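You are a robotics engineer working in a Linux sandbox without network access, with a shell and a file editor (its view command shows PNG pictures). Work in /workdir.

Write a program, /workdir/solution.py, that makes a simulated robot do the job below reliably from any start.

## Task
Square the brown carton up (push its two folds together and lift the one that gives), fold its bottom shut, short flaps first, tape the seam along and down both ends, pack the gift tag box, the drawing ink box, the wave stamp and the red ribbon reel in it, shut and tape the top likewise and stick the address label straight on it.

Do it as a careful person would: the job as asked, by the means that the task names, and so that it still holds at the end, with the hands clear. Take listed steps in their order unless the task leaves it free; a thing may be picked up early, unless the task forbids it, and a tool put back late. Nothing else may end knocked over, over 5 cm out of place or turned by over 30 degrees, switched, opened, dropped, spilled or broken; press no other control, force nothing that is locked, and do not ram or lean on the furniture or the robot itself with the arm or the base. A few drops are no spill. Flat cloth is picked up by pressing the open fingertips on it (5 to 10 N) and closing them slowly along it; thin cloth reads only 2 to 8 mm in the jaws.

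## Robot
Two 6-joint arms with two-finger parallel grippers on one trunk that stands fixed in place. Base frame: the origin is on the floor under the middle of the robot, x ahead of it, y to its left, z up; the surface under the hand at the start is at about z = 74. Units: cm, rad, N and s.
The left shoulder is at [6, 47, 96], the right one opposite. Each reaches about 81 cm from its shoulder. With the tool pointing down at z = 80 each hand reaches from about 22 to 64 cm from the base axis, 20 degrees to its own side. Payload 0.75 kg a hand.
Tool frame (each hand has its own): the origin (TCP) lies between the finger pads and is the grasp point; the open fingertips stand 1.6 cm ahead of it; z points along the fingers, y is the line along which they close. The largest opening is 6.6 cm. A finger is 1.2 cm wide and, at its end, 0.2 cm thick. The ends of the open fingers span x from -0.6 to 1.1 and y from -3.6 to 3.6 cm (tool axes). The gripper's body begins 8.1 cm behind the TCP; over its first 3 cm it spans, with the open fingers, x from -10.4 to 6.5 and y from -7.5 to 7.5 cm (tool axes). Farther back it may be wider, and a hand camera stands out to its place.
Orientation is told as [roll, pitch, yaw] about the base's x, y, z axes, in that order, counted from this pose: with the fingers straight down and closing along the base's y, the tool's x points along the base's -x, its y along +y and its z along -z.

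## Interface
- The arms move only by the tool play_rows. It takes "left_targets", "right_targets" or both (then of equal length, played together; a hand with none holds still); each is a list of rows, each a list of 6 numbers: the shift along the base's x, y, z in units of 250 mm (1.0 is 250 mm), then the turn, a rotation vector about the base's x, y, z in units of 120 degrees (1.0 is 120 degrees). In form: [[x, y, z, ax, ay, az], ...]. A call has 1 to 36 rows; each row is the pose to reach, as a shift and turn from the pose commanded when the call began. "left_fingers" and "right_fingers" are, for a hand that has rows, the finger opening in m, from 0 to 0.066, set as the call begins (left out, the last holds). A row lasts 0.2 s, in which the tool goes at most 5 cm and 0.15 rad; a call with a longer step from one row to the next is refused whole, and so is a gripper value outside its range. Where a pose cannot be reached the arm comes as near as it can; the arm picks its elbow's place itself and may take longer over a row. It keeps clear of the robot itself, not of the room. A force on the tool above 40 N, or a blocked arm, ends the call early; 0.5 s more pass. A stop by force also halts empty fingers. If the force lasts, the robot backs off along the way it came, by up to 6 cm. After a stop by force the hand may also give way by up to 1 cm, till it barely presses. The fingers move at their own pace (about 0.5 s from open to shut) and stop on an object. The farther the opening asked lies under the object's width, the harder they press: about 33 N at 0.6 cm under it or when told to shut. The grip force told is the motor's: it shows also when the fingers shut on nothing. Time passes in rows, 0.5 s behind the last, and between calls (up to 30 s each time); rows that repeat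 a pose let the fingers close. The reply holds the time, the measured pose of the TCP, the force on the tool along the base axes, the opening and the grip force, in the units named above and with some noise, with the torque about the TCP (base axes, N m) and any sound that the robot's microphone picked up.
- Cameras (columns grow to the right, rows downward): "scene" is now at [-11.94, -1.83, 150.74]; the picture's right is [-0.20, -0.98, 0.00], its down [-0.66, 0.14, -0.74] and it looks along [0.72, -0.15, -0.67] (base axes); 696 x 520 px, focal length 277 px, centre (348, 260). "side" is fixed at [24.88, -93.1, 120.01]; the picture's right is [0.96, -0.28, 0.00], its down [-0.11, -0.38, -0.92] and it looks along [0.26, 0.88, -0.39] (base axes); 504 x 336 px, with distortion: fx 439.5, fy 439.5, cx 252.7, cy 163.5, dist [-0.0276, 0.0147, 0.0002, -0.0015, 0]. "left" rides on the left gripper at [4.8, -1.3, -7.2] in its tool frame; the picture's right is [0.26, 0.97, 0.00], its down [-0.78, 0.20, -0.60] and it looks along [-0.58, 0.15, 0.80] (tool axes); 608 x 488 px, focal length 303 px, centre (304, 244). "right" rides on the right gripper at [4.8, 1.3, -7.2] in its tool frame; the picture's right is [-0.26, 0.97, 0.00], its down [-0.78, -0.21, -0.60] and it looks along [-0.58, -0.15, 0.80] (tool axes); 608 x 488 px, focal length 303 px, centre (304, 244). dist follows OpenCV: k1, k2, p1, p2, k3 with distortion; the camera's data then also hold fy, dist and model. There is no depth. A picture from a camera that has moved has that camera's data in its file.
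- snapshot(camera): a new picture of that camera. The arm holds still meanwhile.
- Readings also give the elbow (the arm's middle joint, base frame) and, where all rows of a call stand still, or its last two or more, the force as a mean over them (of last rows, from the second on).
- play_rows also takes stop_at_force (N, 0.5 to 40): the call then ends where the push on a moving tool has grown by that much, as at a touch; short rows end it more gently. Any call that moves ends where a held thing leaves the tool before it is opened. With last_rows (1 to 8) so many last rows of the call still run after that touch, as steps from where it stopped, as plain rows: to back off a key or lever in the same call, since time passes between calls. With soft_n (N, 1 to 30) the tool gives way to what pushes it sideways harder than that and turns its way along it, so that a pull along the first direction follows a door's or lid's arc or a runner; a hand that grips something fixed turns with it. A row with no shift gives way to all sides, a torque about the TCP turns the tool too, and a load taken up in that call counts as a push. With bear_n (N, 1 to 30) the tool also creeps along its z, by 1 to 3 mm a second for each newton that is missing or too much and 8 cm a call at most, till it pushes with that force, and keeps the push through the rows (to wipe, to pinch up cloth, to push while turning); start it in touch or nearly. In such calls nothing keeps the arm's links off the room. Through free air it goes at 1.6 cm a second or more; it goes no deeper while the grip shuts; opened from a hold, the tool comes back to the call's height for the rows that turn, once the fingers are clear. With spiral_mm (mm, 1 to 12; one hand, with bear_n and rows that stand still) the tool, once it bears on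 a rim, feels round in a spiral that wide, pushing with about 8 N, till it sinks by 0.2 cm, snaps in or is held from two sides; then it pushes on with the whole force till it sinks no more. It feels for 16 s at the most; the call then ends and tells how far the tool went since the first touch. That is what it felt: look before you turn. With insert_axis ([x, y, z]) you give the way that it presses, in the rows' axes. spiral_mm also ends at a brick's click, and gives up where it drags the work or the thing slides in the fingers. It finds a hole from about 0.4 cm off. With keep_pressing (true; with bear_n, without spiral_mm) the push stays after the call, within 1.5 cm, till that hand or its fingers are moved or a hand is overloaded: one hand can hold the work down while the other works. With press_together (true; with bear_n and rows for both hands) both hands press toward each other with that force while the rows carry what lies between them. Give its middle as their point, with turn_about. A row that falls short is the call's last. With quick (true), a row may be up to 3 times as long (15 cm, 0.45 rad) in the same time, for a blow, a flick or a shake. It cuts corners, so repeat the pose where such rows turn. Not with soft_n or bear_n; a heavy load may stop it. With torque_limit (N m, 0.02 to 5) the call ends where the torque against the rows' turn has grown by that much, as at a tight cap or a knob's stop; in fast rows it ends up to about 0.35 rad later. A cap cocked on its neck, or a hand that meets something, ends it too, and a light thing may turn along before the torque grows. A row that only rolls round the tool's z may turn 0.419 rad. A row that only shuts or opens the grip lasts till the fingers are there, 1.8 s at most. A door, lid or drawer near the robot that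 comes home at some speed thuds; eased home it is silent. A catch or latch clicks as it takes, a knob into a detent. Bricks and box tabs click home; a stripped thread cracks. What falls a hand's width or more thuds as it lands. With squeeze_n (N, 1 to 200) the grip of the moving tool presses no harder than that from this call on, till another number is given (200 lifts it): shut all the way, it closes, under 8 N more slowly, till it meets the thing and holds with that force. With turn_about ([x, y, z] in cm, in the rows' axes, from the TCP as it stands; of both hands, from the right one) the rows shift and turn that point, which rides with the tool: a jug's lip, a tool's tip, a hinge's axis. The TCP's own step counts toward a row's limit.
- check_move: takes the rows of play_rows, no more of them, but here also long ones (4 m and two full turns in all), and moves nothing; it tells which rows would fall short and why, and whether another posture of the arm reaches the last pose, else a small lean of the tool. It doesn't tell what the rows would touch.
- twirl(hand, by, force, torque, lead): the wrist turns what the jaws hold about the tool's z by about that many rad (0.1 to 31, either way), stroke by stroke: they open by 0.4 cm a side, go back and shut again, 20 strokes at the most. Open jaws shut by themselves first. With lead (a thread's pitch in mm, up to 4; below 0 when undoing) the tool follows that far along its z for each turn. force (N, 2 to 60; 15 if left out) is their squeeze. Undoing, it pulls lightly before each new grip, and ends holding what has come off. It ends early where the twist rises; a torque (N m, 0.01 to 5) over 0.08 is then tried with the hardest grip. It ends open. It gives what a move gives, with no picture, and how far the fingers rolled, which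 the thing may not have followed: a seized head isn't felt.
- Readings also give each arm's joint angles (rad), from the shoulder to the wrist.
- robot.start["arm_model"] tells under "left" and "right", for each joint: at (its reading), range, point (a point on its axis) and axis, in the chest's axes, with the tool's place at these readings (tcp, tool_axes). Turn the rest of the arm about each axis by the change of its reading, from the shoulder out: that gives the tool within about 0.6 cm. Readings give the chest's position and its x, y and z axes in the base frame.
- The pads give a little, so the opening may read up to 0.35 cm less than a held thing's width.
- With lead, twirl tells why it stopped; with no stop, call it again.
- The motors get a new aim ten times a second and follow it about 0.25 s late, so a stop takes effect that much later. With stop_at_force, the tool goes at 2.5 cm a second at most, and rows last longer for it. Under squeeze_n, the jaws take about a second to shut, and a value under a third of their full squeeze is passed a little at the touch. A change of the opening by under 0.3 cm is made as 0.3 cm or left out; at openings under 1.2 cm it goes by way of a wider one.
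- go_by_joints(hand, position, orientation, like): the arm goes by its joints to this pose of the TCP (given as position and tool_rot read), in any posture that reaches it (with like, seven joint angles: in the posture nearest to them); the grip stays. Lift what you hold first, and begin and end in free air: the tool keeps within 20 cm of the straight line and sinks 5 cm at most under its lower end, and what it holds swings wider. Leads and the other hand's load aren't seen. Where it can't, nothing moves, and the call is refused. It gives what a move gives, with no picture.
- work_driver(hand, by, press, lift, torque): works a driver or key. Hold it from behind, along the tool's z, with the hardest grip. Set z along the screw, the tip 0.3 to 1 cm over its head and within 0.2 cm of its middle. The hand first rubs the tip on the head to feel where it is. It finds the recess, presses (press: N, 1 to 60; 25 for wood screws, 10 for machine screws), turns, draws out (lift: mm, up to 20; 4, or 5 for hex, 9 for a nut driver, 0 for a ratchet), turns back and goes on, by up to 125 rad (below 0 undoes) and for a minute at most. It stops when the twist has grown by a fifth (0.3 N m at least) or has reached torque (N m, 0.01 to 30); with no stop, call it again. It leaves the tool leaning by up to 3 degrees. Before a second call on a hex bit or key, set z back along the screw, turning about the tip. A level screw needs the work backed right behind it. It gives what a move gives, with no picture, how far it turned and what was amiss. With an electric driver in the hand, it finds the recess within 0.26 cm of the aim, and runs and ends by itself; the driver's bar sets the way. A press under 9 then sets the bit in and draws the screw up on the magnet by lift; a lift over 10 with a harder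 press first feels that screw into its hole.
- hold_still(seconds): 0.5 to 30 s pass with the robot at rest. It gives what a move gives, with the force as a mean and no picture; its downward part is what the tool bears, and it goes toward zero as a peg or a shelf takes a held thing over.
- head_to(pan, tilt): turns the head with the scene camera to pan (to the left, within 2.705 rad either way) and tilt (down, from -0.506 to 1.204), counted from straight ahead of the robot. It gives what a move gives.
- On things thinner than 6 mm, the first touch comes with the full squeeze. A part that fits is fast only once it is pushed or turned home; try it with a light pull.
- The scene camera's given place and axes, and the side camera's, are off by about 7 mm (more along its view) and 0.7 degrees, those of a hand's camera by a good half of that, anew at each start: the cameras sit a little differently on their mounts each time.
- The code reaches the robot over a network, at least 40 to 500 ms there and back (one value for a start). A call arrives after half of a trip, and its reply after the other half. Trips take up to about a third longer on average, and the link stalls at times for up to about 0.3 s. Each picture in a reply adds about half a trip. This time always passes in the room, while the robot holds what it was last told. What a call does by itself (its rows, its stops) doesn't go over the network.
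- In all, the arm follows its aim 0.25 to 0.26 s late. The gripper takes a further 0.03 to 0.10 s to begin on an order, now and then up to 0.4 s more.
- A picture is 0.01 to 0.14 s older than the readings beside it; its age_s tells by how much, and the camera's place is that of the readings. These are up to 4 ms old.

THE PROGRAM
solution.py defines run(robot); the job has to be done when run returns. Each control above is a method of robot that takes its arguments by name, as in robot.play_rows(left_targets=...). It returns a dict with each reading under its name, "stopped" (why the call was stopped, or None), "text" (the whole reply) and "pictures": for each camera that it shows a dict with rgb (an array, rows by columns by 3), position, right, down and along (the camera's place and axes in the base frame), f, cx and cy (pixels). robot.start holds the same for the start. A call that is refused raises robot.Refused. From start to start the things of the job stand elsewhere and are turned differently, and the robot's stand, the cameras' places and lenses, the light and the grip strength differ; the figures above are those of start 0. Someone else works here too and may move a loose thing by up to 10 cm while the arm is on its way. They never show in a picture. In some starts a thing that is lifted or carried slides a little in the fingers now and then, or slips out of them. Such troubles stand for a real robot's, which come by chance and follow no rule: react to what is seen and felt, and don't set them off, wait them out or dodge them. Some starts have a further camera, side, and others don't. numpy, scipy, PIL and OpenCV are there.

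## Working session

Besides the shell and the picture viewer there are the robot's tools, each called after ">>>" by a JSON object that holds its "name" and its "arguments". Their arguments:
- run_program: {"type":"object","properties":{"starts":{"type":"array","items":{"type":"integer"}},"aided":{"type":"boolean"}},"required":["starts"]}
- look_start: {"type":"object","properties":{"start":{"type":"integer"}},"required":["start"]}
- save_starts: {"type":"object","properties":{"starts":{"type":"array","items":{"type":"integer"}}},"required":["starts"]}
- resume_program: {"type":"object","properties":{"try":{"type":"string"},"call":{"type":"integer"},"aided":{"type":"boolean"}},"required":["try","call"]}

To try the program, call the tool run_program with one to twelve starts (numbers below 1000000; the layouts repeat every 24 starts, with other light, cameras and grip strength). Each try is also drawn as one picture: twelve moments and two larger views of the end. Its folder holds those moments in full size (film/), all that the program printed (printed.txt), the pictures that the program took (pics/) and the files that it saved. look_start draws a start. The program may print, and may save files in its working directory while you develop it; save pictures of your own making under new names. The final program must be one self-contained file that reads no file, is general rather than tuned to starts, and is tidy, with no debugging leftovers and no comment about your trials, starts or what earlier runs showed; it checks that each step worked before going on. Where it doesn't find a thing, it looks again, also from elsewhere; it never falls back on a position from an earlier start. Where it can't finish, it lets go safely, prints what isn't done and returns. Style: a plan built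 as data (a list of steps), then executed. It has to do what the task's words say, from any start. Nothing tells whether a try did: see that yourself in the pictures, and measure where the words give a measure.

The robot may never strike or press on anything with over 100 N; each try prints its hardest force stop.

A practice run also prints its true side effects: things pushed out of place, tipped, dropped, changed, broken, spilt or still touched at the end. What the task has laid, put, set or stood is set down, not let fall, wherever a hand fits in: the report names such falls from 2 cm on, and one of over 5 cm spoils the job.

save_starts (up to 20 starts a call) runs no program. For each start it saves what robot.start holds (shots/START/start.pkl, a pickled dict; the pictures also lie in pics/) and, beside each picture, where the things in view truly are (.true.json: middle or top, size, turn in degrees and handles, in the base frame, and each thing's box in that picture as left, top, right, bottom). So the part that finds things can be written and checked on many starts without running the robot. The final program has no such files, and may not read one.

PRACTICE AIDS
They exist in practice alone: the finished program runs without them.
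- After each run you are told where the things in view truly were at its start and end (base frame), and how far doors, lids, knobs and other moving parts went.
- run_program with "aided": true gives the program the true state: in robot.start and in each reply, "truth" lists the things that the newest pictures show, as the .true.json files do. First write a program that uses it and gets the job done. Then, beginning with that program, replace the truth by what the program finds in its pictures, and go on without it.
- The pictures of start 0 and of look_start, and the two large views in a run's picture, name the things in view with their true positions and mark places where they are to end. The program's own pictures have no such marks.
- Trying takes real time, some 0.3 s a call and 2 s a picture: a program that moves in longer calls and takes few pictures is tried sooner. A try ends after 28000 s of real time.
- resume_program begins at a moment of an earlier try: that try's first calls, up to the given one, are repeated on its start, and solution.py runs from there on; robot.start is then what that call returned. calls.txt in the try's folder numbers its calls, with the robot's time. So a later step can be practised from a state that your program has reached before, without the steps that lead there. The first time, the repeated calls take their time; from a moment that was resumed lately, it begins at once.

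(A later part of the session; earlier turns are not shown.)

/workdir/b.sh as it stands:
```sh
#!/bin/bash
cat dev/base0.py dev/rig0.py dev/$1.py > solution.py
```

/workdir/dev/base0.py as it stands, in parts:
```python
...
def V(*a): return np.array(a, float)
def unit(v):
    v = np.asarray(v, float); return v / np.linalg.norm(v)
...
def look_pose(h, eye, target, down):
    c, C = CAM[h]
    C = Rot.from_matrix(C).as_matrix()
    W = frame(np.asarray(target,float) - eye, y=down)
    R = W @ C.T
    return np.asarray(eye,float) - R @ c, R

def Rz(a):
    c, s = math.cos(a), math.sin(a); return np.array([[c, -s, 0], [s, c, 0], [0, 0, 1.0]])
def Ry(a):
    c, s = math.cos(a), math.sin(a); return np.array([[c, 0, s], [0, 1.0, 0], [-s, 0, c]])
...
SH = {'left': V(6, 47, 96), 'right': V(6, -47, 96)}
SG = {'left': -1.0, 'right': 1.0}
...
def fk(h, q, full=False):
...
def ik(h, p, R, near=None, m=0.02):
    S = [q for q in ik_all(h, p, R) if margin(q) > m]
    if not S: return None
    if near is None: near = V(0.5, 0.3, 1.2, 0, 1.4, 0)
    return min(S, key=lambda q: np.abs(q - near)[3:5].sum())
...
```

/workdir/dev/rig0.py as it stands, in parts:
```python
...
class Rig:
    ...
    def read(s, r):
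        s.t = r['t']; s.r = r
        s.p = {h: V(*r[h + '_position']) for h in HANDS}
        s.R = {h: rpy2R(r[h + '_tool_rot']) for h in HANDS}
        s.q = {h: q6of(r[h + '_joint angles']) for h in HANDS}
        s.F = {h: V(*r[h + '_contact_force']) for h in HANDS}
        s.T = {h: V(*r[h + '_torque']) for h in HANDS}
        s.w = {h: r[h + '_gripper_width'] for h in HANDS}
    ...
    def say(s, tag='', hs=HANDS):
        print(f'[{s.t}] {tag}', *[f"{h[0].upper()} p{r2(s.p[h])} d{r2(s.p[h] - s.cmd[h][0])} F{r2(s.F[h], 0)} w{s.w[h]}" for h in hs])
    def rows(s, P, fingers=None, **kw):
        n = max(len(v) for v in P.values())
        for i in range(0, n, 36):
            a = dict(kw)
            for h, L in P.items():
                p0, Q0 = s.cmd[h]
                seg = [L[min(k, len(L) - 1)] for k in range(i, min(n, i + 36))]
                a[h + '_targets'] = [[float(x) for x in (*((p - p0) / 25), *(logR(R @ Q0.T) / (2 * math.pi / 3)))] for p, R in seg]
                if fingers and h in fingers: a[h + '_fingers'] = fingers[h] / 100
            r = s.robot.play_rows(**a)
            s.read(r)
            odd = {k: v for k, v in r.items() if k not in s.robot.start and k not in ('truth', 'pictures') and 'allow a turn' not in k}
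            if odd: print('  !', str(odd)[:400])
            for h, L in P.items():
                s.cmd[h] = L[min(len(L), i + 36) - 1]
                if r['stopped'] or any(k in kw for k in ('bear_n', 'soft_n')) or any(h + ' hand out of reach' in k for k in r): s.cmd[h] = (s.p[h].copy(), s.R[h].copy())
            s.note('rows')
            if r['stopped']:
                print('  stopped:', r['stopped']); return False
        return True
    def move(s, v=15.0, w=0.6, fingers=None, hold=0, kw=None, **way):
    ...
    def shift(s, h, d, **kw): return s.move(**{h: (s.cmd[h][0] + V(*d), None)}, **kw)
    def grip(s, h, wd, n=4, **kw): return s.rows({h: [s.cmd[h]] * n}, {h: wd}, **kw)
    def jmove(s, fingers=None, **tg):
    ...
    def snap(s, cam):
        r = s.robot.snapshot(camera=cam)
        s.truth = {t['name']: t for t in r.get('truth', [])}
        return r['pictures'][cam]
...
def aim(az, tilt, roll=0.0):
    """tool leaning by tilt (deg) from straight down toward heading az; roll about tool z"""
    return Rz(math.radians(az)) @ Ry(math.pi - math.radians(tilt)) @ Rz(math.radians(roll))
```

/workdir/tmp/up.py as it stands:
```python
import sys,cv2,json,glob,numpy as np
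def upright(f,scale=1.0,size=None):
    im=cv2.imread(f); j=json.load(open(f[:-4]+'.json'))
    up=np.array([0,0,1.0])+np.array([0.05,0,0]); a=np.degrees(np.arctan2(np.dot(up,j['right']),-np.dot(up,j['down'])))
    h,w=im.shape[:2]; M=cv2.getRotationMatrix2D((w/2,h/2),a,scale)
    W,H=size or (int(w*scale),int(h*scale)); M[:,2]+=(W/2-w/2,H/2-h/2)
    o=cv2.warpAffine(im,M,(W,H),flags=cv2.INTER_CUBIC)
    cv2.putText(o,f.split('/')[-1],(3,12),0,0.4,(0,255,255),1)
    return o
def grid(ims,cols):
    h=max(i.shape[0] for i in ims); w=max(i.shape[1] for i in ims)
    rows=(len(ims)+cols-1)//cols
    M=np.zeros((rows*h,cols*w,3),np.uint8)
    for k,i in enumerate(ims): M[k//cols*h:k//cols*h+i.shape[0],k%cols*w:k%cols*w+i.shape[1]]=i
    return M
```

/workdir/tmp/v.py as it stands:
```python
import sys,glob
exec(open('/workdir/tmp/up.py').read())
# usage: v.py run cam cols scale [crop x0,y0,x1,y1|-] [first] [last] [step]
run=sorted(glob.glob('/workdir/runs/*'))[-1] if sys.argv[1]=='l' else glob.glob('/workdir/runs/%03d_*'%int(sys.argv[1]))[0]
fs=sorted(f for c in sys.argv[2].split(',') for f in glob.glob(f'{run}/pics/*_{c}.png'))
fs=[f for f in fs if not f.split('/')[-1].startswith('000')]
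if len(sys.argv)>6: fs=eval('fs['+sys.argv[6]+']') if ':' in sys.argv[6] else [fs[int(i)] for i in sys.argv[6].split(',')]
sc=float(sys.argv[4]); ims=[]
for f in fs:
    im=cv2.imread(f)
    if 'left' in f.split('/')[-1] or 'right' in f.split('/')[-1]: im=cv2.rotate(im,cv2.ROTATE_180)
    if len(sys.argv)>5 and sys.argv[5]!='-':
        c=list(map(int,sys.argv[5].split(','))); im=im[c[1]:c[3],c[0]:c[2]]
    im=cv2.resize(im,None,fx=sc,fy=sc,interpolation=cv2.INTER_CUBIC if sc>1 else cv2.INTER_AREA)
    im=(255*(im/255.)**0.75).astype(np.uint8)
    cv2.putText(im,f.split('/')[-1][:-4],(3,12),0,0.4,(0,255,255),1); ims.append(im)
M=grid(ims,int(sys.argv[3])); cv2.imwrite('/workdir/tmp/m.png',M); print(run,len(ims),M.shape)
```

View /workdir/tmp/m.png

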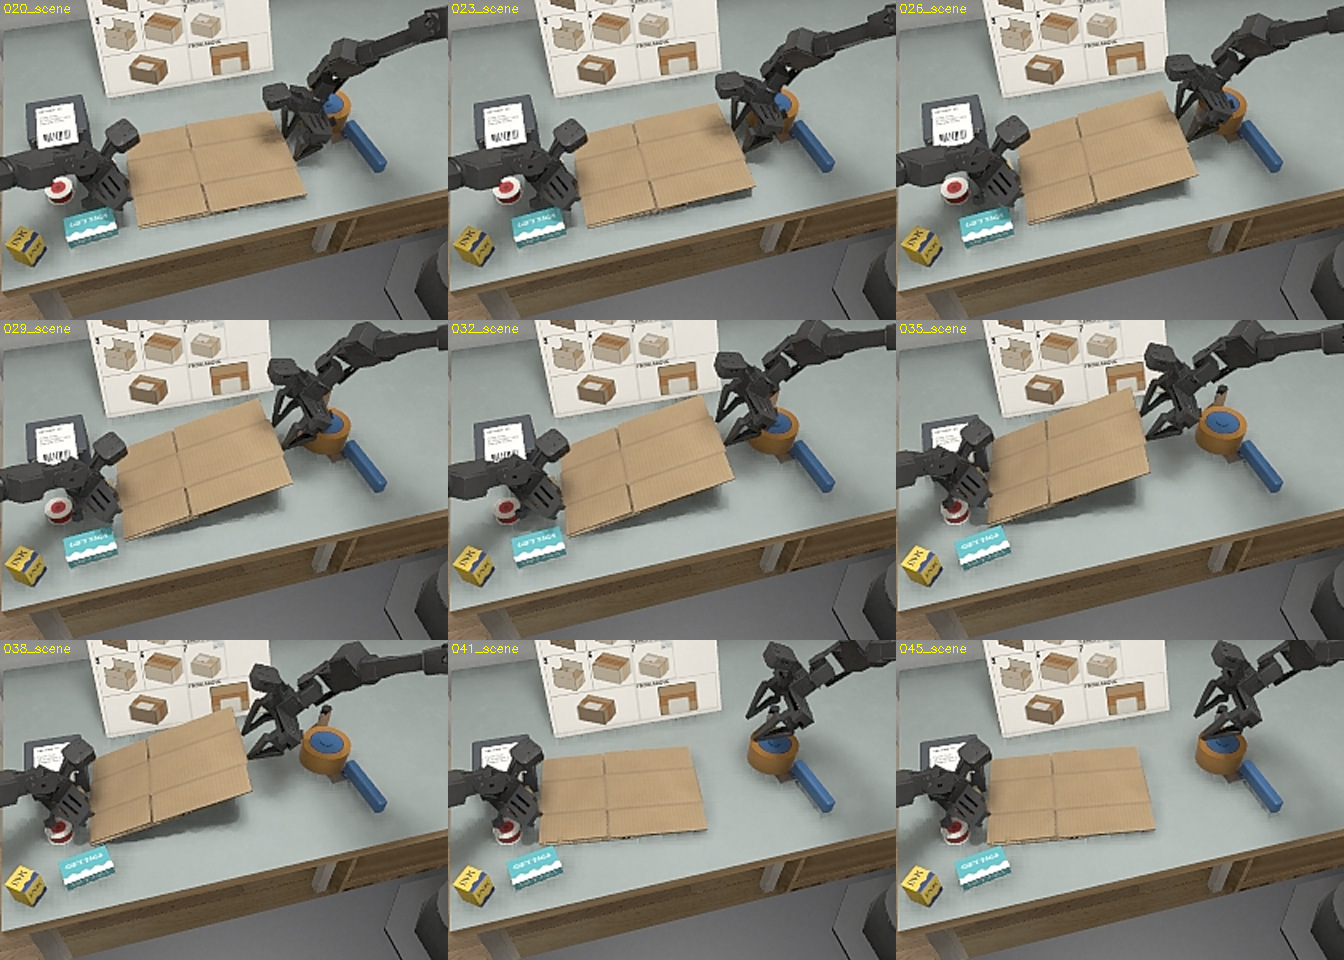

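```bash
cd /workdir && head -16 runs/006_start9/printed.txt | cut -c1-200; grep -n "" runs/006_start9/calls.txt | head -16 | tr '\n' ';'; python3 tmp/v.py l left,right,side 3 0.9 - 0:3
```

```text
[7.9] low L p[45.8, -1.3, 76.1] d[-0.2, 0.0, 1.1] F[-4.0, 5.0, 10.0] w0.0 R p[47.9, -39.6, 75.8] d[-0.1, 0.4, 0.8] F[-4.0, 1.0, 10.0] w6.55
      brown carton [48.0, -14.0, 74.2] y-90.0 t0 bbf=0 btf=0 bw=178 fbf=0 ftf=0 lbf=0 ltf=0 lw=2 rbf=-0 rw=2
[10.2] push L p[46.1, -1.7, 76.0] d[0.1, 0.6, 1.0] F[-11.0, 15.0, 15.0] w0.0 R p[48.1, -39.4, 75.8] d[0.1, -1.4, 0.8] F[-8.0, -5.0, 13.0] w6.51
      brown carton [48.0, -14.0, 74.2] y-90.0 t0 btf=0 bw=178 fbf=0 lbf=0 ltf=0 lw=2 rbf=-0 rw=2
[11.4] push L p[46.1, -1.7, 76.0] d[0.1, 0.6, 1.0] F[-10.0, 14.0, 14.0] w0.0 R p[48.1, -39.3, 75.8] d[0.1, -1.8, 0.8] F[-9.0, -6.0, 14.0] w6.51
      brown carton [48.0, -14.0, 74.2] y-90.0 t0 btf=0 bw=178 fbf=0 lbf=0 ltf=0 lw=2 rbf=-0 rw=2
[12.6] push L p[46.1, -1.7, 76.0] d[0.1, 0.6, 1.0] F[-10.0, 13.0, 14.0] w0.0 R p[48.1, -39.2, 75.8] d[0.1, -2.2, 0.8] F[-8.0, -9.0, 16.0] w6.51
      brown carton [48.0, -14.0, 74.2] y-90.0 t0 btf=0 bw=178 fbf=0 lbf=0 ltf=0 lw=2 rbf=-0 rw=2
[13.8] push L p[46.1, -1.7, 76.0] d[0.1, 0.6, 1.0] F[-9.0, 12.0, 14.0] w0.0 R p[48.2, -39.1, 75.8] d[0.2, -2.6, 0.8] F[-11.0, -10.0, 16.0] w6.51
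      brown carton [48.0, -14.0, 74.2] y-90.0 t0 btf=0 bw=178 fbf=0 lbf=0 ltf=0 lw=2 rbf=-0 rw=2
[15.4] a10 L p[46.5, -1.6, 76.0] d[0.5, 0.7, 1.0] F[-7.0, 10.0, 12.0] w0.0 R p[47.7, -37.9, 76.3] d[-0.3, -1.9, -0.9] F[2.0, -7.0, -4.0] w6.59
      brown carton [48.0, -13.2, 74.4] y-93.0 t1 btf=0 bw=178 fbf=0 lbf=0 ltf=0 lw=2 rbf=-0 rw=2
[17.3] a20 L p[46.5, -1.6, 76.0] d[0.5, 0.7, 1.0] F[-8.0, 12.0, 12.0] w0.0 R p[47.9, -37.8, 78.5] d[-0.1, -2.4, -0.8] F[5.0, -9.0, -3.0] w6.59
      brown carton [48.1, -13.2, 75.0] y-92.0 t5 btf=0 bw=178 fbf=0 lbf=0 ltf=0 lw=2 rbf=-0 rw=2
[19.6] a40 L p[47.6, -0.6, 76.1] d[1.6, 1.7, 1.1] F[-5.0, 13.0, 13.0] w0.0 R p[48.1, -36.4, 81.9] d[0.1, -3.5, -1.1] F[-2.0, -14.0, -1.0] w6.59
      brown carton [48.9, -12.2, 76.1] y-94.0 t11 bbf=0 btf=0 bw=178 fbf=0 lbf=0 ltf=0 lw=2 rbf=-0 rw=2
1:1 1.4 s head_to;2:2 4.8 s play_rows;3:3 6.6 s play_rows;4:4 7.9 s play_rows;5:5 8.1 s snapshot;6:6 8.3 s snapshot;7:7 8.6 s snapshot;8:8 10.2 s play_rows;9:9 10.4 s snapshot;10:10 11.4 s play_rows;11:11 11.6 s snapshot;12:12 12.6 s play_rows;13:13 12.8 s snapshot;14:14 13.8 s play_rows;15:15 14.0 s snapshot;16:16 15.4 s play_rows;/workdir/runs/006_start9 3 (439, 1641, 3)
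```

View /workdir/tmp/m.png

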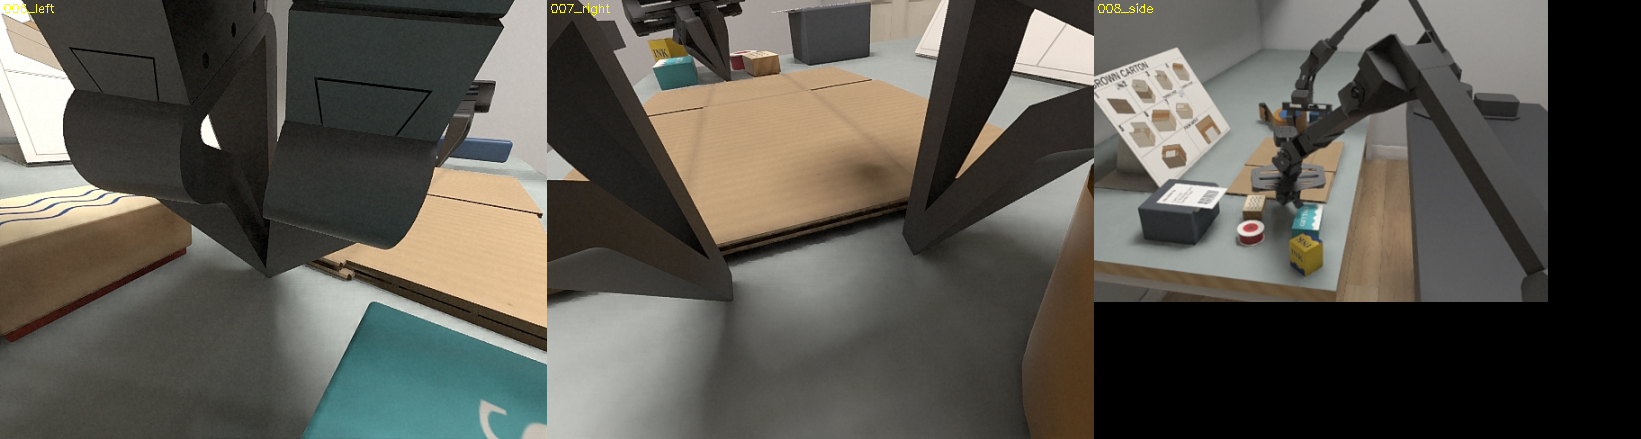

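```bash
cd /workdir && cat > dev/e1.py <<'E'
def run(robot):
    g=Rig(robot)
    robot.head_to(pan=-0.15,tilt=0.9)
    pl,Rl=look_pose('left',V(40,17,106),V(40,-10,106),V(0,0,1))
    g.jmove(left=(pl,Rl),right=((40,-10,100),aim(90,0,0)))
    g.snap('left'); g.say('a'); 
    g.grip('right',0); g.snap('left')
    g.jmove(right=((40,-10,100),aim(0,0,0)))
    g.snap('left'); g.say('b')
    g.grip('right',6.6); g.snap('left')
    def ang():
        g.snap('scene'); t=g.truth
        return [t[k]['now'] for k in ('brown carton left wall','brown carton back wall') if k in t], [t[k].get('tilt') for k in ('brown carton',) if k in t]
    def where():
        g.snap('scene'); t=g.truth['brown carton back wall']; u=unit(V(*t['centre'])*V(1,1,0)-V(*t['pivot'])*V(1,1,0))
        C=V(*t['pivot']); return C,C+34*u,u
    for tl,tr,zr in ((30,20,74.25),(30,0,74.25),(30,30,74.85)):
        C,A,u=where(); az=math.degrees(math.atan2(u[1],u[0]))
        RL=aim(az+180,tl,90); RR=aim(az,tr,90)
        pl=A+u*1.5; pl[2]=74.15; pr=C-u*1.5; pr[2]=zr
        pl=pl-RL[:,2]*1.6; pr=pr-RR[:,2]*1.6
        g.jmove(left=(pl+V(0,0,6),RL),right=(pr+V(0,0,6),RR),fingers={'left':0,'right':0})
        g.move(left=(pl+V(0,0,1),None),right=(pr+V(0,0,1),None),v=6)
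        dl=g.p['left']-g.cmd['left'][0]; dr=g.p['right']-g.cmd['right'][0]
        pl-=dl; pr-=dr
        g.move(left=(pl,None),right=(pr,None),v=3); g.say('low')
        g.move(left=(pl-u*2,None),right=(pr+u*2,None),v=3); g.say(str(ang())); g.snap('left'); g.snap('right')
        for k in (3,4):
            g.move(left=(pl-u*k*1.3,None),right=(pr+u*k,None),v=3); g.say(str(ang()))
        for k in (1,2,3):
            g.shift('right',(0,0,.7),v=2); a=ang(); g.say(str(a))
            if a[0][0]>4: return
        g.move(left=(pl,None),right=(pr+V(0,0,1),None),v=3)
        g.move(left=(pl+V(0,0,8),None),right=(pr+V(0,0,8),None))
E
./b.sh e1
```

```text
(no output)
```

>>> {"name": "run_program", "arguments": {"starts": [16], "aided": true}}

```text
start 16: the program ran to its end; ended at 67 s after 69 calls; force stops 6, the hardest at 47 N; side effects: none; picture: runs/007_start16/film.png
truly, at the start (base frame, cm): brown carton middle [44.0, -8.9, 74.2], turned -96.0 degrees; gift tag box middle [31.6, 12.9, 75.5], turned 161.0 degrees; brown carton inside top [39.6, -8.4, 81.3], turned -96.0 degrees; drawing ink box middle [32.4, 22.5, 76.7], turned 101.0 degrees; wave stamp middle [42.7, 10.4, 75.3], turned 177.0 degrees; red ribbon reel middle [43.6, 17.3, 75.2], turned -77.0 degrees; address label middle [53.5, 11.9, 81.5], turned -104.0 degrees; brown carton left bottom flap middle [36.1, -5.0, 74.8], turned to 0.0 degrees (shut 90.0, open 0.0); brown carton front bottom flap middle [35.4, -7.9, 74.2], turned to 0.0 degrees (shut 90.0, open 0.0); brown carton back bottom flap middle [33.9, -21.8, 75.1], turned to 0.0 degrees (shut 90.0, open 0.0); brown carton left wall middle [44.3, -5.9, 74.8], turned to 2.0 degrees (shut 90.0, open 0.0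); brown carton back wall middle [42.5, -22.8, 75.1], turned to 178.0 degrees (shut 90.0, open 0.0); brown carton left top flap middle [52.5, -6.8, 74.8], turned to 0.0 degrees (shut 90.0, open 0.0); brown carton front top flap middle [52.6, -9.8, 74.2], turned to 0.0 degrees (shut 90.0, open 0.0); brown carton back top flap middle [51.1, -23.7, 75.1], turned to 0.0 degrees (shut 90.0, open 0.0); label feeder middle [56.1, 11.3, 77.7], turned -104.0 degrees
truly, at the end (base frame, cm): brown carton middle [44.2, -4.4, 74.2], turned -95.0 degrees; gift tag box middle [31.6, 12.9, 75.5], turned 161.0 degrees; brown carton inside top [39.8, -4.0, 81.3], turned -95.0 degrees; drawing ink box middle [32.4, 22.5, 76.7], turned 101.0 degrees; wave stamp middle [42.6, 10.6, 75.3], turned 178.0 degrees; red ribbon reel middle [43.6, 17.3, 75.2], turned -77.0 degrees; address label middle [55.2, 10.0, 81.6], turned -100.0 degrees; brown carton left wall middle [44.5, -1.4, 74.8], turned to 2.0 degrees (shut 90.0, open 0.0); brown carton right wall middle [42.7, -21.4, 74.4], turned to 2.0 degrees (shut 90.0, open 0.0); brown carton left bottom flap middle [36.3, -0.6, 74.8], turned to 0.0 degrees (shut 90.0, open 0.0); label feeder middle [56.8, 10.3, 77.7], turned -97.0 degrees; brown carton back wall middle [42.9, -18.3, 75.1], turned to 178.0 degrees (shut 90.0, open 0.0); brown carton left top flap middle [52.7, -2.2, 74.8], turned to 0.0 degrees (shut 90.0, open 0.0); brown carton right bottom flap middle [34.5, -20.6, 74.4], turned to -0.0 degrees (shut 90.0, open 0.0); brown carton front bottom flap middle [35.6, -3.6, 74.2], turned to 0.0 degrees (shut 90.0, open 0.0); brown carton back bottom flap middle [34.3, -17.5, 75.1], turned to 0.0 degrees (shut 90.0, open 0.0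)
truly, parts that move: brown carton left bottom flap turns from 90 (shut) to 0 (open) degrees: 0 at the start, 0 to 0 on the way, 0 at the end; brown carton front bottom flap turns from 90 (shut) to 0 (open) degrees: 0 at the start, 0 to 0 on the way, 0 at the end; brown carton back bottom flap turns from 90 (shut) to 0 (open) degrees: 0 at the start, 0 to 0 on the way, 0 at the end; brown carton left wall turns from 90 (shut) to 0 (open) degrees: 2 at the start, 2 to 2 on the way, 2 at the end; brown carton back wall turns from 90 (shut) to 0 (open) degrees: 178 at the start, 178 to 178 on the way, 178 at the end; brown carton left top flap turns from 90 (shut) to 0 (open) degrees: 0 at the start, 0 to 0 on the way, 0 at the end; brown carton front top flap turns from 90 (shut) to 0 (open) degrees: 0 at the start, 0 to 0 on the way, 0 at the end; brown carton back top flap turns from 90 (shut) to 0 (open) degrees: 0 at the start, 0 to 0 on the way, 0 at the end
dest at 47 N'}
[46.8] ([2.0, 178.0], [0]) L p[46.0, 1.6, 76.1] d[1.3, 0.6, 2.8] F[-18.0, 19.0, 20.0] w0.03 R p[41.4, -28.7, 76.6] d[-0.3, -0.3, -0.9] F[0.0, -1.0, -4.0] w0.0
  ! {'stops so far': '5, the hardest at 47 N'}
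  ! {'stops so far': '5, the hardest at 47 N'}
  ! {'stops so far': '5, the hardest at 47 N'}
  ! {'stops so far': '5, the hardest at 47 N'}
  ! {'left hand out of reach, approached as far as the arm can': 'row 3 (row 3: joint 6 at its end (1 is at the shoulder); short by 0.7 cm and 0.017 rad)', 'stops so far': '5, the hardest at 47 N'}
[55.2] low L p[45.4, 7.5, 77.1] d[0.0, 0.0, 0.0] F[-5.0, 3.0, 2.0] w0.0 R p[41.9, -30.7, 76.9] d[0.4, 0.3, 1.0] F[0.0, -1.0, 2.0] w0.0
  ! {'stops so far': '6, the hardest at 47 N', 'stopped in row 7 (left hand)': 'the force on the tool passed its limit at 40 N (the readings are from after the stop); the commanded pose is now the measured one'}
  stopped: stopped in row 7 (left hand): the force on the tool passed its limit at 40 N (the readings are from after the stop); the commanded pose is now the measured one
[57.4] ([2.0, 178.0], [0]) L p[45.4, 5.7, 76.0] d[0.0, 0.0, 0.0] F[-2.0, 1.0, 1.0] w0.0 R p[41.7, -29.1, 76.6] d[0.0, 0.0, 0.0] F[2.0, 0.0, -1.0] w0.0
  ! {'stops so far': '6, the hardest at 47 N'}
[59.4] ([2.0, 178.0], [1]) L p[46.3, 4.5, 76.0] d[1.5, 0.6, 2.1] F[-14.0, 15.0, 23.0] w0.0 R p[41.6, -28.3, 76.0] d[-0.2, -0.3, 0.1] F[-2.0, -2.0, 2.0] w0.0
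  ! {'stops so far': '6, the hardest at 47 N'}
[60.7] ([2.0, 178.0], [1]) L p[46.8, 3.8, 76.0] d[2.1, 1.2, 2.1] F[-17.0, 20.0, 24.0] w0.03 R p[41.8, -27.1, 76.0] d[-0.1, -0.1, 0.2] F[-3.0, -1.0, 3.0] w0.0
  ! {'stops so far': '6, the hardest at 47 N'}
[61.9] ([2.0, 178.0], [1]) L p[46.8, 3.8, 76.0] d[2.1, 1.1, 2.1] F[-17.0, 20.0, 24.0] w0.03 R p[41.7, -27.2, 76.0] d[-0.2, -0.2, -0.6] F[0.0, -0.0, -3.0] w0.0
  ! {'stops so far': '6, the hardest at 47 N'}
[63.0] ([2.0, 178.0], [0]) L p[46.8, 3.8, 76.0] d[2.2, 1.1, 2.1] F[-17.0, 19.0, 23.0] w0.03 R p[41.6, -27.2, 76.5] d[-0.3, -0.2, -0.8] F[0.0, 1.0, -3.0] w0.0
  ! {'stops so far': '6, the hardest at 47 N'}
[64.1] ([2.0, 178.0], [0]) L p[46.8, 3.8, 76.0] d[2.2, 1.1, 2.1] F[-17.0, 20.0, 23.0] w0.03 R p[41.6, -27.2, 77.1] d[-0.3, -0.2, -0.9] F[-1.0, 1.0, -3.0] w0.0
  ! {'left hand out of reach, approached as far as the arm can': 'row 5 (row 5: joint 6 at its end (1 is at the shoulder); short by 0.7 cm and 0.017 rad)', 'stops so far': '6, the hardest at 47 N'}
  ! {'stops so far': '6, the hardest at 47 N'}
```

```bash
cd /workdir && python3 tmp/v.py l left 4 1.2 100,20,500,400 0:4
```

```text
/workdir/runs/007_start16 4 (456, 1920, 3)
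```

View /workdir/tmp/m.png

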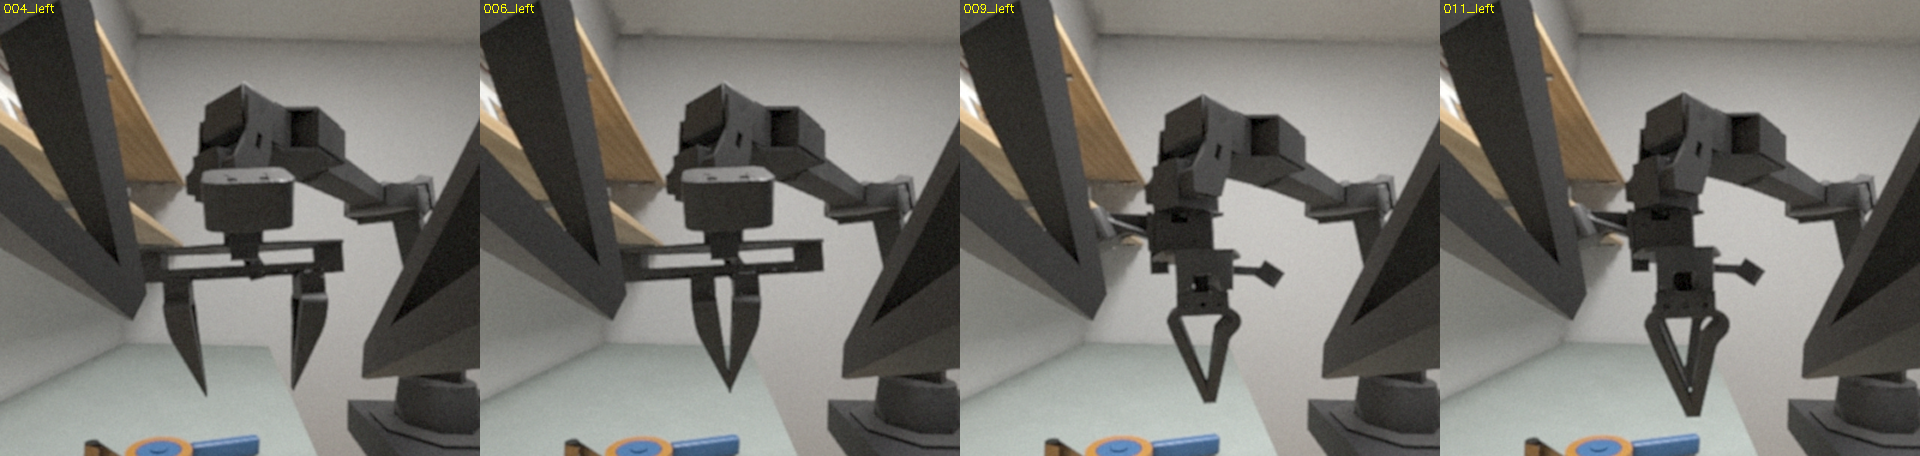

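```bash
cd /workdir && sed -i "s/and 'allow a turn' not in k}/and 'allow a turn' not in k and 'stop' not in k}/" dev/rig0.py && grep -v '!' runs/007_start16/printed.txt | cut -c1-170 | head -22; python3 tmp/v.py l scene 4 1.5 200,180,480,380 1,2,3,8
```

```text
[5.3] a L p[40.0, 8.2, 105.9] d[0.0, -0.0, 0.2] F[1.0, 0.0, 2.0] w6.59 R p[39.8, -9.9, 100.0] d[-0.2, 0.1, -0.0] F[-3.0, -4.0, -2.0] w6.59
[10.3] b L p[40.1, 8.2, 105.8] d[0.1, -0.0, 0.1] F[0.0, 0.0, 1.0] w6.59 R p[40.1, -10.0, 99.1] d[0.1, -0.0, -0.9] F[2.0, 1.0, -2.0] w0.0
  stopped: stopped in row 4 (left hand): the force on the tool passed its limit at 46 N (the readings are from after the stop); the commanded pose is now the measured one
[18.2] low L p[45.8, 3.1, 78.7] d[0.0, 0.0, 0.0] F[-8.0, 6.0, 18.0] w0.0 R p[41.1, -34.7, 76.7] d[0.0, 0.0, 0.0] F[1.0, 1.0, -1.0] w0.0
  stopped: stopped in row 9 (left hand): the force on the tool passed its limit at 40 N (the readings are from after the stop); the commanded pose is now the measured one
[20.5] ([2.0, 178.0], [0]) L p[47.0, 2.4, 79.0] d[0.0, 0.0, 0.0] F[-1.0, -0.0, 4.0] w0.0 R p[41.0, -33.5, 76.0] d[0.0, 0.0, 0.0] F[1.0, -0.0, -1.0] w0.0
  stopped: stopped in row 9 (left hand): the force on the tool passed its limit at 42 N (the readings are from after the stop); the commanded pose is now the measured one
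[23.1] ([2.0, 178.0], [0]) L p[47.5, 1.7, 79.2] d[0.0, 0.0, 0.0] F[-3.0, 2.0, 3.0] w0.0 R p[41.2, -32.8, 75.8] d[0.0, 0.0, 0.0] F[1.0, -1.0, -1.0] w0.0
  stopped: stopped in row 11 (left hand): the force on the tool passed its limit at 40 N (the readings are from after the stop); the commanded pose is now the measured on
[25.9] ([2.0, 178.0], [0]) L p[48.8, 0.6, 79.6] d[0.0, 0.0, 0.0] F[-2.0, 1.0, 3.0] w0.0 R p[41.4, -31.6, 75.4] d[0.0, 0.0, 0.0] F[2.0, 1.0, -1.0] w0.0
[27.0] ([2.0, 178.0], [0]) L p[48.8, 0.6, 79.6] d[-0.0, 0.0, 0.0] F[-0.0, -1.0, 1.0] w0.0 R p[41.3, -31.7, 75.6] d[-0.1, -0.1, -0.6] F[3.0, 1.0, -4.0] w0.0
[28.1] ([2.0, 178.0], [0]) L p[48.8, 0.6, 79.6] d[-0.0, 0.0, 0.0] F[0.0, -0.0, 0.0] w0.0 R p[41.3, -31.7, 76.3] d[-0.0, -0.1, -0.6] F[3.0, 0.0, -4.0] w0.0
[29.2] ([2.0, 178.0], [0]) L p[48.8, 0.6, 79.6] d[-0.0, 0.0, 0.0] F[0.0, -0.0, 0.0] w0.0 R p[41.2, -31.7, 76.9] d[-0.1, -0.1, -0.6] F[2.0, 1.0, -4.0] w0.0
  stopped: stopped in row 13 (left hand): the force on the tool passed its limit at 47 N (the readings are from after the stop); the commanded pose is now the measured on
[38.9] low L p[44.6, 3.5, 77.3] d[-0.5, -2.6, 4.0] F[-1.0, -5.0, 17.0] w0.0 R p[41.7, -32.2, 75.8] d[0.4, 0.1, 0.4] F[1.0, 0.0, 2.0] w0.0
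[40.3] ([2.0, 178.0], [0]) L p[44.8, 3.3, 76.1] d[-0.1, -0.9, 2.8] F[-14.0, 10.0, 17.0] w0.0 R p[41.6, -30.4, 75.6] d[0.1, -0.1, 0.3] F[-4.0, -3.0, 1.0] w0.0
[42.1] ([2.0, 178.0], [0]) L p[45.6, 2.2, 76.1] d[0.8, -0.0, 2.8] F[-13.0, 12.0, 16.0] w0.0 R p[41.7, -29.6, 75.5] d[0.1, -0.2, 0.2] F[-3.0, -2.0, 2.0] w0.0
[43.4] ([2.0, 178.0], [0]) L p[46.0, 1.6, 76.1] d[1.3, 0.6, 2.8] F[-20.0, 20.0, 21.0] w0.03 R p[41.8, -28.6, 75.6] d[0.0, -0.2, 0.2] F[-4.0, -3.0, 1.0] w0.0
[44.6] ([2.0, 178.0], [0]) L p[46.0, 1.6, 76.1] d[1.3, 0.6, 2.8] F[-19.0, 19.0, 21.0] w0.03 R p[41.6, -28.7, 75.6] d[-0.2, -0.3, -0.5] F[-1.0, 0.0, -2.0] w0.0
[45.7] ([2.0, 178.0], [0]) L p[46.0, 1.6, 76.1] d[1.3, 0.6, 2.8] F[-19.0, 19.0, 21.0] w0.03 R p[41.4, -28.7, 75.9] d[-0.3, -0.3, -0.8] F[0.0, 0.0, -3.0] w0.0
[46.8] ([2.0, 178.0], [0]) L p[46.0, 1.6, 76.1] d[1.3, 0.6, 2.8] F[-18.0, 19.0, 20.0] w0.03 R p[41.4, -28.7, 76.6] d[-0.3, -0.3, -0.9] F[0.0, -1.0, -4.0] w0.0
[55.2] low L p[45.4, 7.5, 77.1] d[0.0, 0.0, 0.0] F[-5.0, 3.0, 2.0] w0.0 R p[41.9, -30.7, 76.9] d[0.4, 0.3, 1.0] F[0.0, -1.0, 2.0] w0.0
/workdir/runs/007_start16 4 (300, 1680, 3)
```

View /workdir/tmp/m.png

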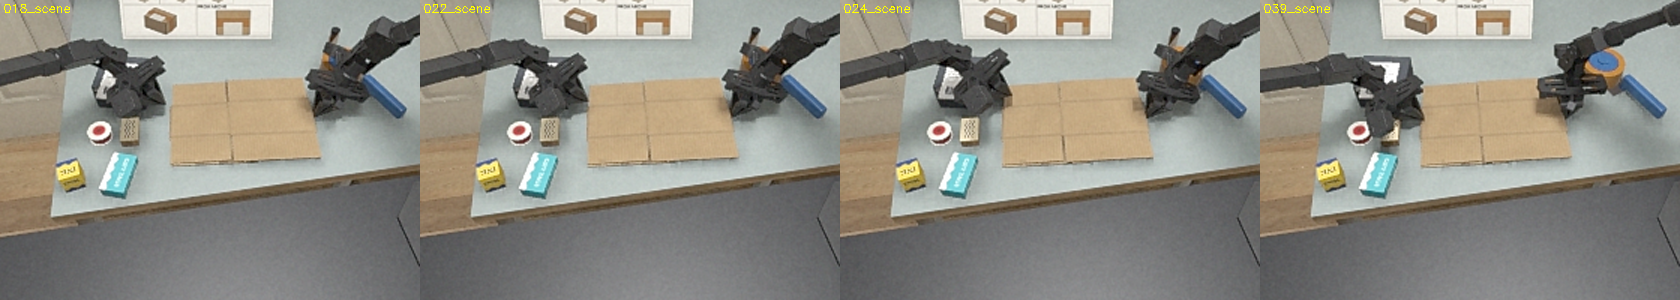

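```bash
cd /workdir && cat >> dev/rig0.py <<'E'
def tip(p, R): return (np.asarray(p, float) - R[:, 2] * 1.6, R)
def settle(g, n=2, v=4, **tg):
    g.move(v=v, **{h: (p + g.cmd[h][0] - g.p[h], R) for h, (p, R) in tg.items()})
    for i in range(n - 1):
        g.move(v=v, **{h: (g.cmd[h][0] + (p - g.p[h]), None) for h, (p, R) in tg.items()})
E
cat > dev/e1.py <<'E'
def run(robot):
    g=Rig(robot)
    robot.head_to(pan=-0.15,tilt=0.9)
    def ang():
        g.snap('scene'); t=g.truth
        return [t[k]['now'] for k in ('brown carton left wall',) if k in t], [t[k].get('tilt') for k in ('brown carton',) if k in t]
    def where():
        g.snap('scene'); t=g.truth['brown carton back wall']; u=unit(V(*t['centre'])*V(1,1,0)-V(*t['pivot'])*V(1,1,0))
        C=V(*t['pivot']); return C,C+34*u,u
    for tl,tr,zr in ((25,0,74.3),(25,22,74.3),(25,28,74.9)):
        C,A,u=where(); az=math.degrees(math.atan2(u[1],u[0]))
        RL=aim(az+180,tl,90); RR=aim(az,tr,-90)
        pl=A+u*1.0; pl[2]=74.0; pr=C-u*1.5; pr[2]=zr
        pl=tip(pl,RL)[0]; pr=tip(pr,RR)[0]
        g.jmove(left=(pl+V(0,0,6),RL),right=(pr+V(0,0,6),RR),fingers={'left':0,'right':0})
        g.move(left=(pl+V(0,0,1.5),None),right=(pr+V(0,0,1.5),None),v=6)
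        settle(g,1,left=(pl-V(0,0,.5),RL),right=(pr,RR)); g.say('low')
        pr=g.cmd['right'][0]; pl=g.cmd['left'][0]
        g.move(right=(pr+u*3,None),v=3); g.say(str(ang())); g.snap('left'); g.snap('right')
        for k in (1,2):
            g.move(left=(pl-u*k*1.0,None),right=(pr+u*(3+k),None),v=3); g.say(str(ang()))
        for k in (1,2,3):
            g.shift('right',(0,0,.7),v=2); a=ang(); g.say(str(a))
            if a[0][0]>4: return
        g.move(left=(pl,None),right=(pr+V(0,0,1),None),v=3)
        g.move(left=(pl+V(0,0,8),None),right=(pr+V(0,0,8),None))
E
./b.sh e1
```

```text
(no output)
```

>>> {"name": "run_program", "arguments": {"starts": [3], "aided": true}}

```text
start 3: the program ran to its end; ended at 49 s after 61 calls; force stops 5, the hardest at 40 N; side effects: none; picture: runs/008_start3/film.png
truly, at the start (base frame, cm): brown carton middle [44.0, -13.2, 74.2], turned -66.0 degrees; gift tag box middle [34.9, 10.6, 75.5], turned -77.0 degrees; brown carton inside top [39.9, -15.0, 81.3], turned -66.0 degrees; drawing ink box middle [36.0, 21.9, 76.7], turned 27.0 degrees; wave stamp middle [53.1, 9.3, 75.3], turned -143.0 degrees; red ribbon reel middle [55.3, 19.8, 75.2], turned -104.0 degrees; address label middle [64.1, 14.3, 81.5], turned -85.0 degrees; brown carton left bottom flap middle [35.2, -13.8, 74.8], turned to 0.0 degrees (shut 90.0, open 0.0); brown carton left wall middle [42.8, -10.5, 74.8], turned to 2.0 degrees (shut 90.0, open 0.0); brown carton front bottom flap middle [36.1, -16.7, 74.2], turned to 0.0 degrees (shut 90.0, open 0.0); brown carton left top flap middle [50.3, -7.1, 74.8], turned to 0.0 degrees (shut 90.0, open 0.0); brown carton front top flap middle [51.9, -9.7, 74.2], turned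 to 0.0 degrees (shut 90.0, open 0.0); brown carton back bottom flap middle [41.7, -29.5, 75.1], turned to 0.0 degrees (shut 90.0, open 0.0); brown carton back wall middle [49.6, -26.0, 75.1], turned to 178.0 degrees (shut 90.0, open 0.0); brown carton back top flap middle [57.5, -22.6, 75.1], turned to 0.0 degrees (shut 90.0, open 0.0); blue tape gun middle [54.5, -46.7, 76.9], turned 22.0 degrees
truly, at the end (base frame, cm): brown carton middle [43.8, -12.7, 74.2], turned -67.0 degrees; gift tag box middle [34.9, 10.6, 75.5], turned -77.0 degrees; brown carton inside top [39.8, -14.4, 81.3], turned -67.0 degrees; drawing ink box middle [36.0, 21.9, 76.7], turned 27.0 degrees; wave stamp middle [53.1, 9.3, 75.3], turned -143.0 degrees; red ribbon reel middle [55.3, 19.8, 75.2], turned -104.0 degrees; address label middle [64.1, 14.3, 81.5], turned -85.0 degrees; blue tape gun middle [53.9, -46.3, 76.9], turned 19.0 degrees; brown carton left wall middle [42.7, -9.9, 74.8], turned to 2.0 degrees (shut 90.0, open 0.0); brown carton right wall middle [50.6, -28.3, 74.4], turned to 2.0 degrees (shut 90.0, open 0.0); brown carton left bottom flap middle [35.1, -13.2, 74.8], turned to 0.0 degrees (shut 90.0, open 0.0); brown carton left top flap middle [50.2, -6.7, 74.8], turned to 0.0 degrees (shut 90.0, open 0.0); brown carton back wall middle [49.4, -25.5, 75.1], turned to 178.0 degrees (shut 90.0, open 0.0); brown carton back bottom flap middle [41.4, -28.9, 75.1], turned to 0.0 degrees (shut 90.0, open 0.0); brown carton front bottom flap middle [35.9, -16.1, 74.2], turned to 0.2 degrees (shut 90.0, open 0.0); brown carton front top flap middle [51.8, -9.3, 74.2], turned to 0.0 degrees (shut 90.0, open 0.0)
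truly, parts that move: brown carton left bottom flap turns from 90 (shut) to 0 (open) degrees: 0 at the start, 0 to 0 on the way, 0 at the end; brown carton left wall turns from 90 (shut) to 0 (open) degrees: 2 at the start, 2 to 2 on the way, 2 at the end; brown carton front bottom flap turns from 90 (shut) to 0 (open) degrees: 0 at the start, 0 to 0.2 on the way, 0.2 at the end; brown carton left top flap turns from 90 (shut) to 0 (open) degrees: 0 at the start, 0 to 0 on the way, 0 at the end; brown carton front top flap turns from 90 (shut) to 0 (open) degrees: 0 at the start, 0 to 0 on the way, 0 at the end; brown carton back bottom flap turns from 90 (shut) to 0 (open) degrees: 0 at the start, 0 to 0 on the way, 0 at the end; brown carton back wall turns from 90 (shut) to 0 (open) degrees: 178 at the start, 178 to 178 on the way, 178 at the end; brown carton back top flap turns from 90 (shut) to 0 (open) degrees: 0 at the start, 0 to 0.1 on the way, 0.1 at the end
76.4] d[0.2, 1.6, 1.1] F[3.0, -4.0, 16.0] w0.0
  stopped: stopped in row 2 (left hand): the force on the tool passed its limit at 40 N (the readings are from after the stop); the commanded pose is now the measured one
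[26.3] ([2.0], [2]) L p[39.0, -1.5, 75.8] d[0.0, 0.0, 0.0] F[2.0, -2.0, 2.0] w0.0 R p[53.6, -34.7, 76.5] d[0.0, 0.0, 0.0] F[-4.0, 0.0, 2.0] w0.0
  stopped: stopped in row 5 (left hand): the force on the tool passed its limit at 40 N (the readings are from after the stop); the commanded pose is now the measured one
[28.0] ([2.0], [2]) L p[39.8, -2.7, 75.8] d[0.0, 0.0, 0.0] F[-0.0, 0.0, 6.0] w0.02 R p[53.7, -34.9, 76.5] d[0.0, 0.0, 0.0] F[-5.0, 0.0, 2.0] w0.0
[29.1] ([2.0], [2]) L p[39.8, -2.7, 75.8] d[0.0, 0.0, 0.0] F[0.0, -1.0, 5.0] w0.02 R p[53.6, -34.9, 76.6] d[-0.1, 0.0, -0.6] F[0.0, -0.0, -2.0] w0.0
[30.1] ([2.0], [1]) L p[39.8, -2.8, 75.8] d[0.0, -0.0, 0.0] F[3.0, -2.0, -1.0] w0.0 R p[53.3, -34.9, 76.7] d[-0.4, -0.0, -1.2] F[2.0, 0.0, -4.0] w0.0
[31.2] ([2.0], [1]) L p[39.8, -2.8, 75.8] d[0.0, -0.0, 0.0] F[1.0, -2.0, 1.0] w0.0 R p[53.4, -34.9, 77.4] d[-0.4, -0.0, -1.2] F[2.0, 1.0, -3.0] w0.0
[38.5] low L p[39.5, -2.0, 75.8] d[0.5, -0.2, 1.6] F[-5.0, 12.0, 20.0] w0.1 R p[54.6, -36.7, 76.6] d[0.4, -0.0, 0.8] F[-0.0, -1.0, 6.0] w0.0
[40.1] ([2.0], [0]) L p[39.5, -2.0, 75.8] d[0.5, -0.2, 1.6] F[-7.0, 10.0, 20.0] w0.07 R p[53.9, -35.3, 76.5] d[0.9, -1.4, 0.7] F[7.0, -3.0, 11.0] w0.0
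  stopped: stopped in row 2 (left hand): the force on the tool passed its limit at 40 N (the readings are from after the stop); the commanded pose is now the measured one
[41.4] ([2.0], [0]) L p[39.6, -2.2, 75.8] d[0.0, 0.0, 0.0] F[0.0, 2.0, 6.0] w0.05 R p[53.8, -35.0, 76.5] d[0.0, 0.0, 0.0] F[-4.0, 0.0, 1.0] w0.0
  stopped: stopped in row 6 (left hand): the force on the tool passed its limit at 40 N (the readings are from after the stop); the commanded pose is now the measured one
[43.1] ([2.0], [0]) L p[39.8, -2.6, 75.8] d[0.0, 0.0, 0.0] F[-1.0, 1.0, 7.0] w0.02 R p[54.0, -35.3, 76.4] d[0.0, 0.0, 0.0] F[-3.0, -0.0, 0.0] w0.0
[44.2] ([2.0], [0]) L p[39.8, -2.6, 75.8] d[0.0, 0.0, 0.0] F[-0.0, 1.0, 4.0] w0.0 R p[53.8, -35.4, 76.5] d[-0.2, -0.1, -0.6] F[0.0, -0.0, -0.0] w0.0
[45.2] ([2.0], [0]) L p[39.8, -2.6, 75.8] d[0.0, 0.0, 0.0] F[0.0, 1.0, 3.0] w0.0 R p[53.7, -35.5, 76.6] d[-0.4, -0.1, -1.2] F[3.0, -1.0, -4.0] w0.0
[46.3] ([2.0], [1]) L p[39.8, -2.6, 75.8] d[-0.0, 0.0, 0.0] F[0.0, -0.0, 1.0] w0.0 R p[53.7, -35.5, 77.3] d[-0.4, -0.1, -1.2] F[3.0, 0.0, -3.0] w0.0
```

```bash
cd /workdir && cat >> dev/base0.py <<'E'
def jac(h, q):
    s = SG[h]; p, R, e, w = fk(h, q, True)
    B = Rz(s * q[0]); F = B @ Ry(q[1] + q[2]); G = F @ Rz(s * q[3])
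    ax = [(V(0, 0, s), SH[h]), (B[:, 1], SH[h]), (B[:, 1], e), (s * F[:, 2], w), (G[:, 1], w), (s * R[:, 2], w)]
    return np.array([[*np.cross(a, p - o), *a] for a, o in ax]).T
E
cat > tmp/t.py <<'E'
exec(open('/workdir/dev/base0.py').read())
import glob
np.set_printoptions(precision=3,suppress=True,linewidth=170)
for h in ('left','right'):
  D=[];T=[];Q=[]
  for f in sorted(glob.glob('/workdir/runs/00[5-8]*/states.pkl')):
    for e in pickle.load(open(f,'rb')):
        if e['stopped']: break
        q=e['q'][h]; qc=ik(h,*e['cmd'][h],near=q,m=-.1)
        if qc is None: continue
        J=jac(h,q); tau=J.T@np.r_[e['F'][h]/100,e['T'][h]]
        D.append(q-qc);T.append(tau);Q.append(q)
  D=np.array(D);T=np.array(T);Q=np.array(Q)
  for j in range(6):
    A=np.c_[D[:,j],np.ones(len(D))]; k=np.linalg.lstsq(A,T[:,j],rcond=None)[0]
    print(h,j,k,'res',np.std(A@k-T[:,j]).round(3),'range',T[:,j].min().round(2),T[:,j].max().round(2),len(D))
E
python3 tmp/t.py;  grep -v '!' runs/008_start3/printed.txt | cut -c1-170 | head -12; python3 tmp/v.py l left,right 3 0.9 - 0:6
```

```text
left 0 [74.242  0.334] res 0.305 range -4.96 0.76 27
left 1 [138.67   -1.479] res 1.555 range -10.64 0.26 27
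left 2 [ 7.403 -0.29 ] res 0.901 range -2.73 1.48 27
left 3 [-0.859 -0.024] res 0.126 range -0.53 0.16 27
left 4 [8.627 0.37 ] res 0.68 range -0.16 2.05 27
left 5 [1.87  0.066] res 0.107 range -0.07 0.62 27
right 0 [64.488 -0.043] res 0.54 range -8.66 0.75 27
right 1 [76.482 -1.374] res 1.544 range -5.43 1.34 27
right 2 [-5.81  -0.209] res 0.954 range -2.98 1.59 27
right 3 [40.48  -0.416] res 0.554 range -3.71 0.14 27
right 4 [12.826 -0.156] res 0.751 range -1.38 1.63 27
right 5 [9.734 0.03 ] res 0.114 range -0.67 0.32 27
[8.7] low L p[39.3, -2.3, 75.8] d[-0.2, 0.6, 0.9] F[-9.0, 13.0, 16.0] w0.0 R p[54.0, -36.6, 75.8] d[-0.4, 0.0, 0.4] F[-2.0, -0.0, 2.0] w0.0
[10.2] ([2.0], [0]) L p[39.4, -2.4, 75.7] d[-0.2, 0.5, 0.9] F[-9.0, 14.0, 15.0] w0.0 R p[53.7, -35.9, 75.6] d[0.5, -2.0, 0.2] F[6.0, -4.0, 4.0] w0.0
  stopped: stopped in row 2 (left hand): the force on the tool passed its limit at 40 N (the readings are from after the stop); the commanded pose is now the measured one
[11.6] ([2.0], [0]) L p[39.7, -3.0, 75.8] d[0.0, 0.0, 0.0] F[3.0, -1.0, 3.0] w0.0 R p[53.6, -36.0, 75.6] d[0.0, 0.0, 0.0] F[-0.0, 0.0, 0.0] w0.0
[13.5] ([2.0], [0]) L p[40.2, -3.7, 75.8] d[-0.1, 1.0, 1.0] F[-17.0, 25.0, 19.0] w0.0 R p[53.7, -36.2, 75.6] d[0.0, 0.0, 0.0] F[6.0, -8.0, -0.0] w0.0
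[14.5] ([2.0], [0]) L p[40.2, -3.8, 75.8] d[-0.1, 1.0, 1.0] F[-15.0, 22.0, 17.0] w0.0 R p[53.6, -36.3, 75.6] d[-0.1, -0.1, -0.7] F[7.0, -7.0, -2.0] w0.0
[15.5] ([2.0], [1]) L p[40.3, -3.8, 75.8] d[-0.1, 0.9, 0.9] F[-14.0, 20.0, 18.0] w0.0 R p[53.5, -36.3, 76.0] d[-0.2, -0.1, -1.0] F[8.0, -8.0, -3.0] w0.0
[16.6] ([2.0], [2]) L p[40.3, -3.8, 75.8] d[-0.1, 0.9, 0.9] F[-13.0, 20.0, 16.0] w0.0 R p[53.4, -36.4, 76.6] d[-0.3, -0.2, -1.1] F[6.0, -6.0, -2.0] w0.0
[23.5] low L p[38.9, -1.3, 75.8] d[-0.2, 0.3, 1.8] F[-11.0, 17.0, 21.0] w0.12 R p[53.7, -34.7, 76.4] d[-1.0, 4.3, 1.1] F[-9.0, 1.0, 16.0] w0.0
[25.1] ([2.0], [2]) L p[38.9, -1.3, 75.8] d[-0.1, 0.3, 1.8] F[-11.0, 16.0, 21.0] w0.12 R p[53.7, -34.7, 76.4] d[0.2, 1.6, 1.1] F[3.0, -4.0, 16.0] w0.0
  stopped: stopped in row 2 (left hand): the force on the tool passed its limit at 40 N (the readings are from after the stop); the commanded pose is now the measured one
[26.3] ([2.0], [2]) L p[39.0, -1.5, 75.8] d[0.0, 0.0, 0.0] F[2.0, -2.0, 2.0] w0.0 R p[53.6, -34.7, 76.5] d[0.0, 0.0, 0.0] F[-4.0, 0.0, 2.0] w0.0
/workdir/runs/008_start3 6 (878, 1641, 3)
```

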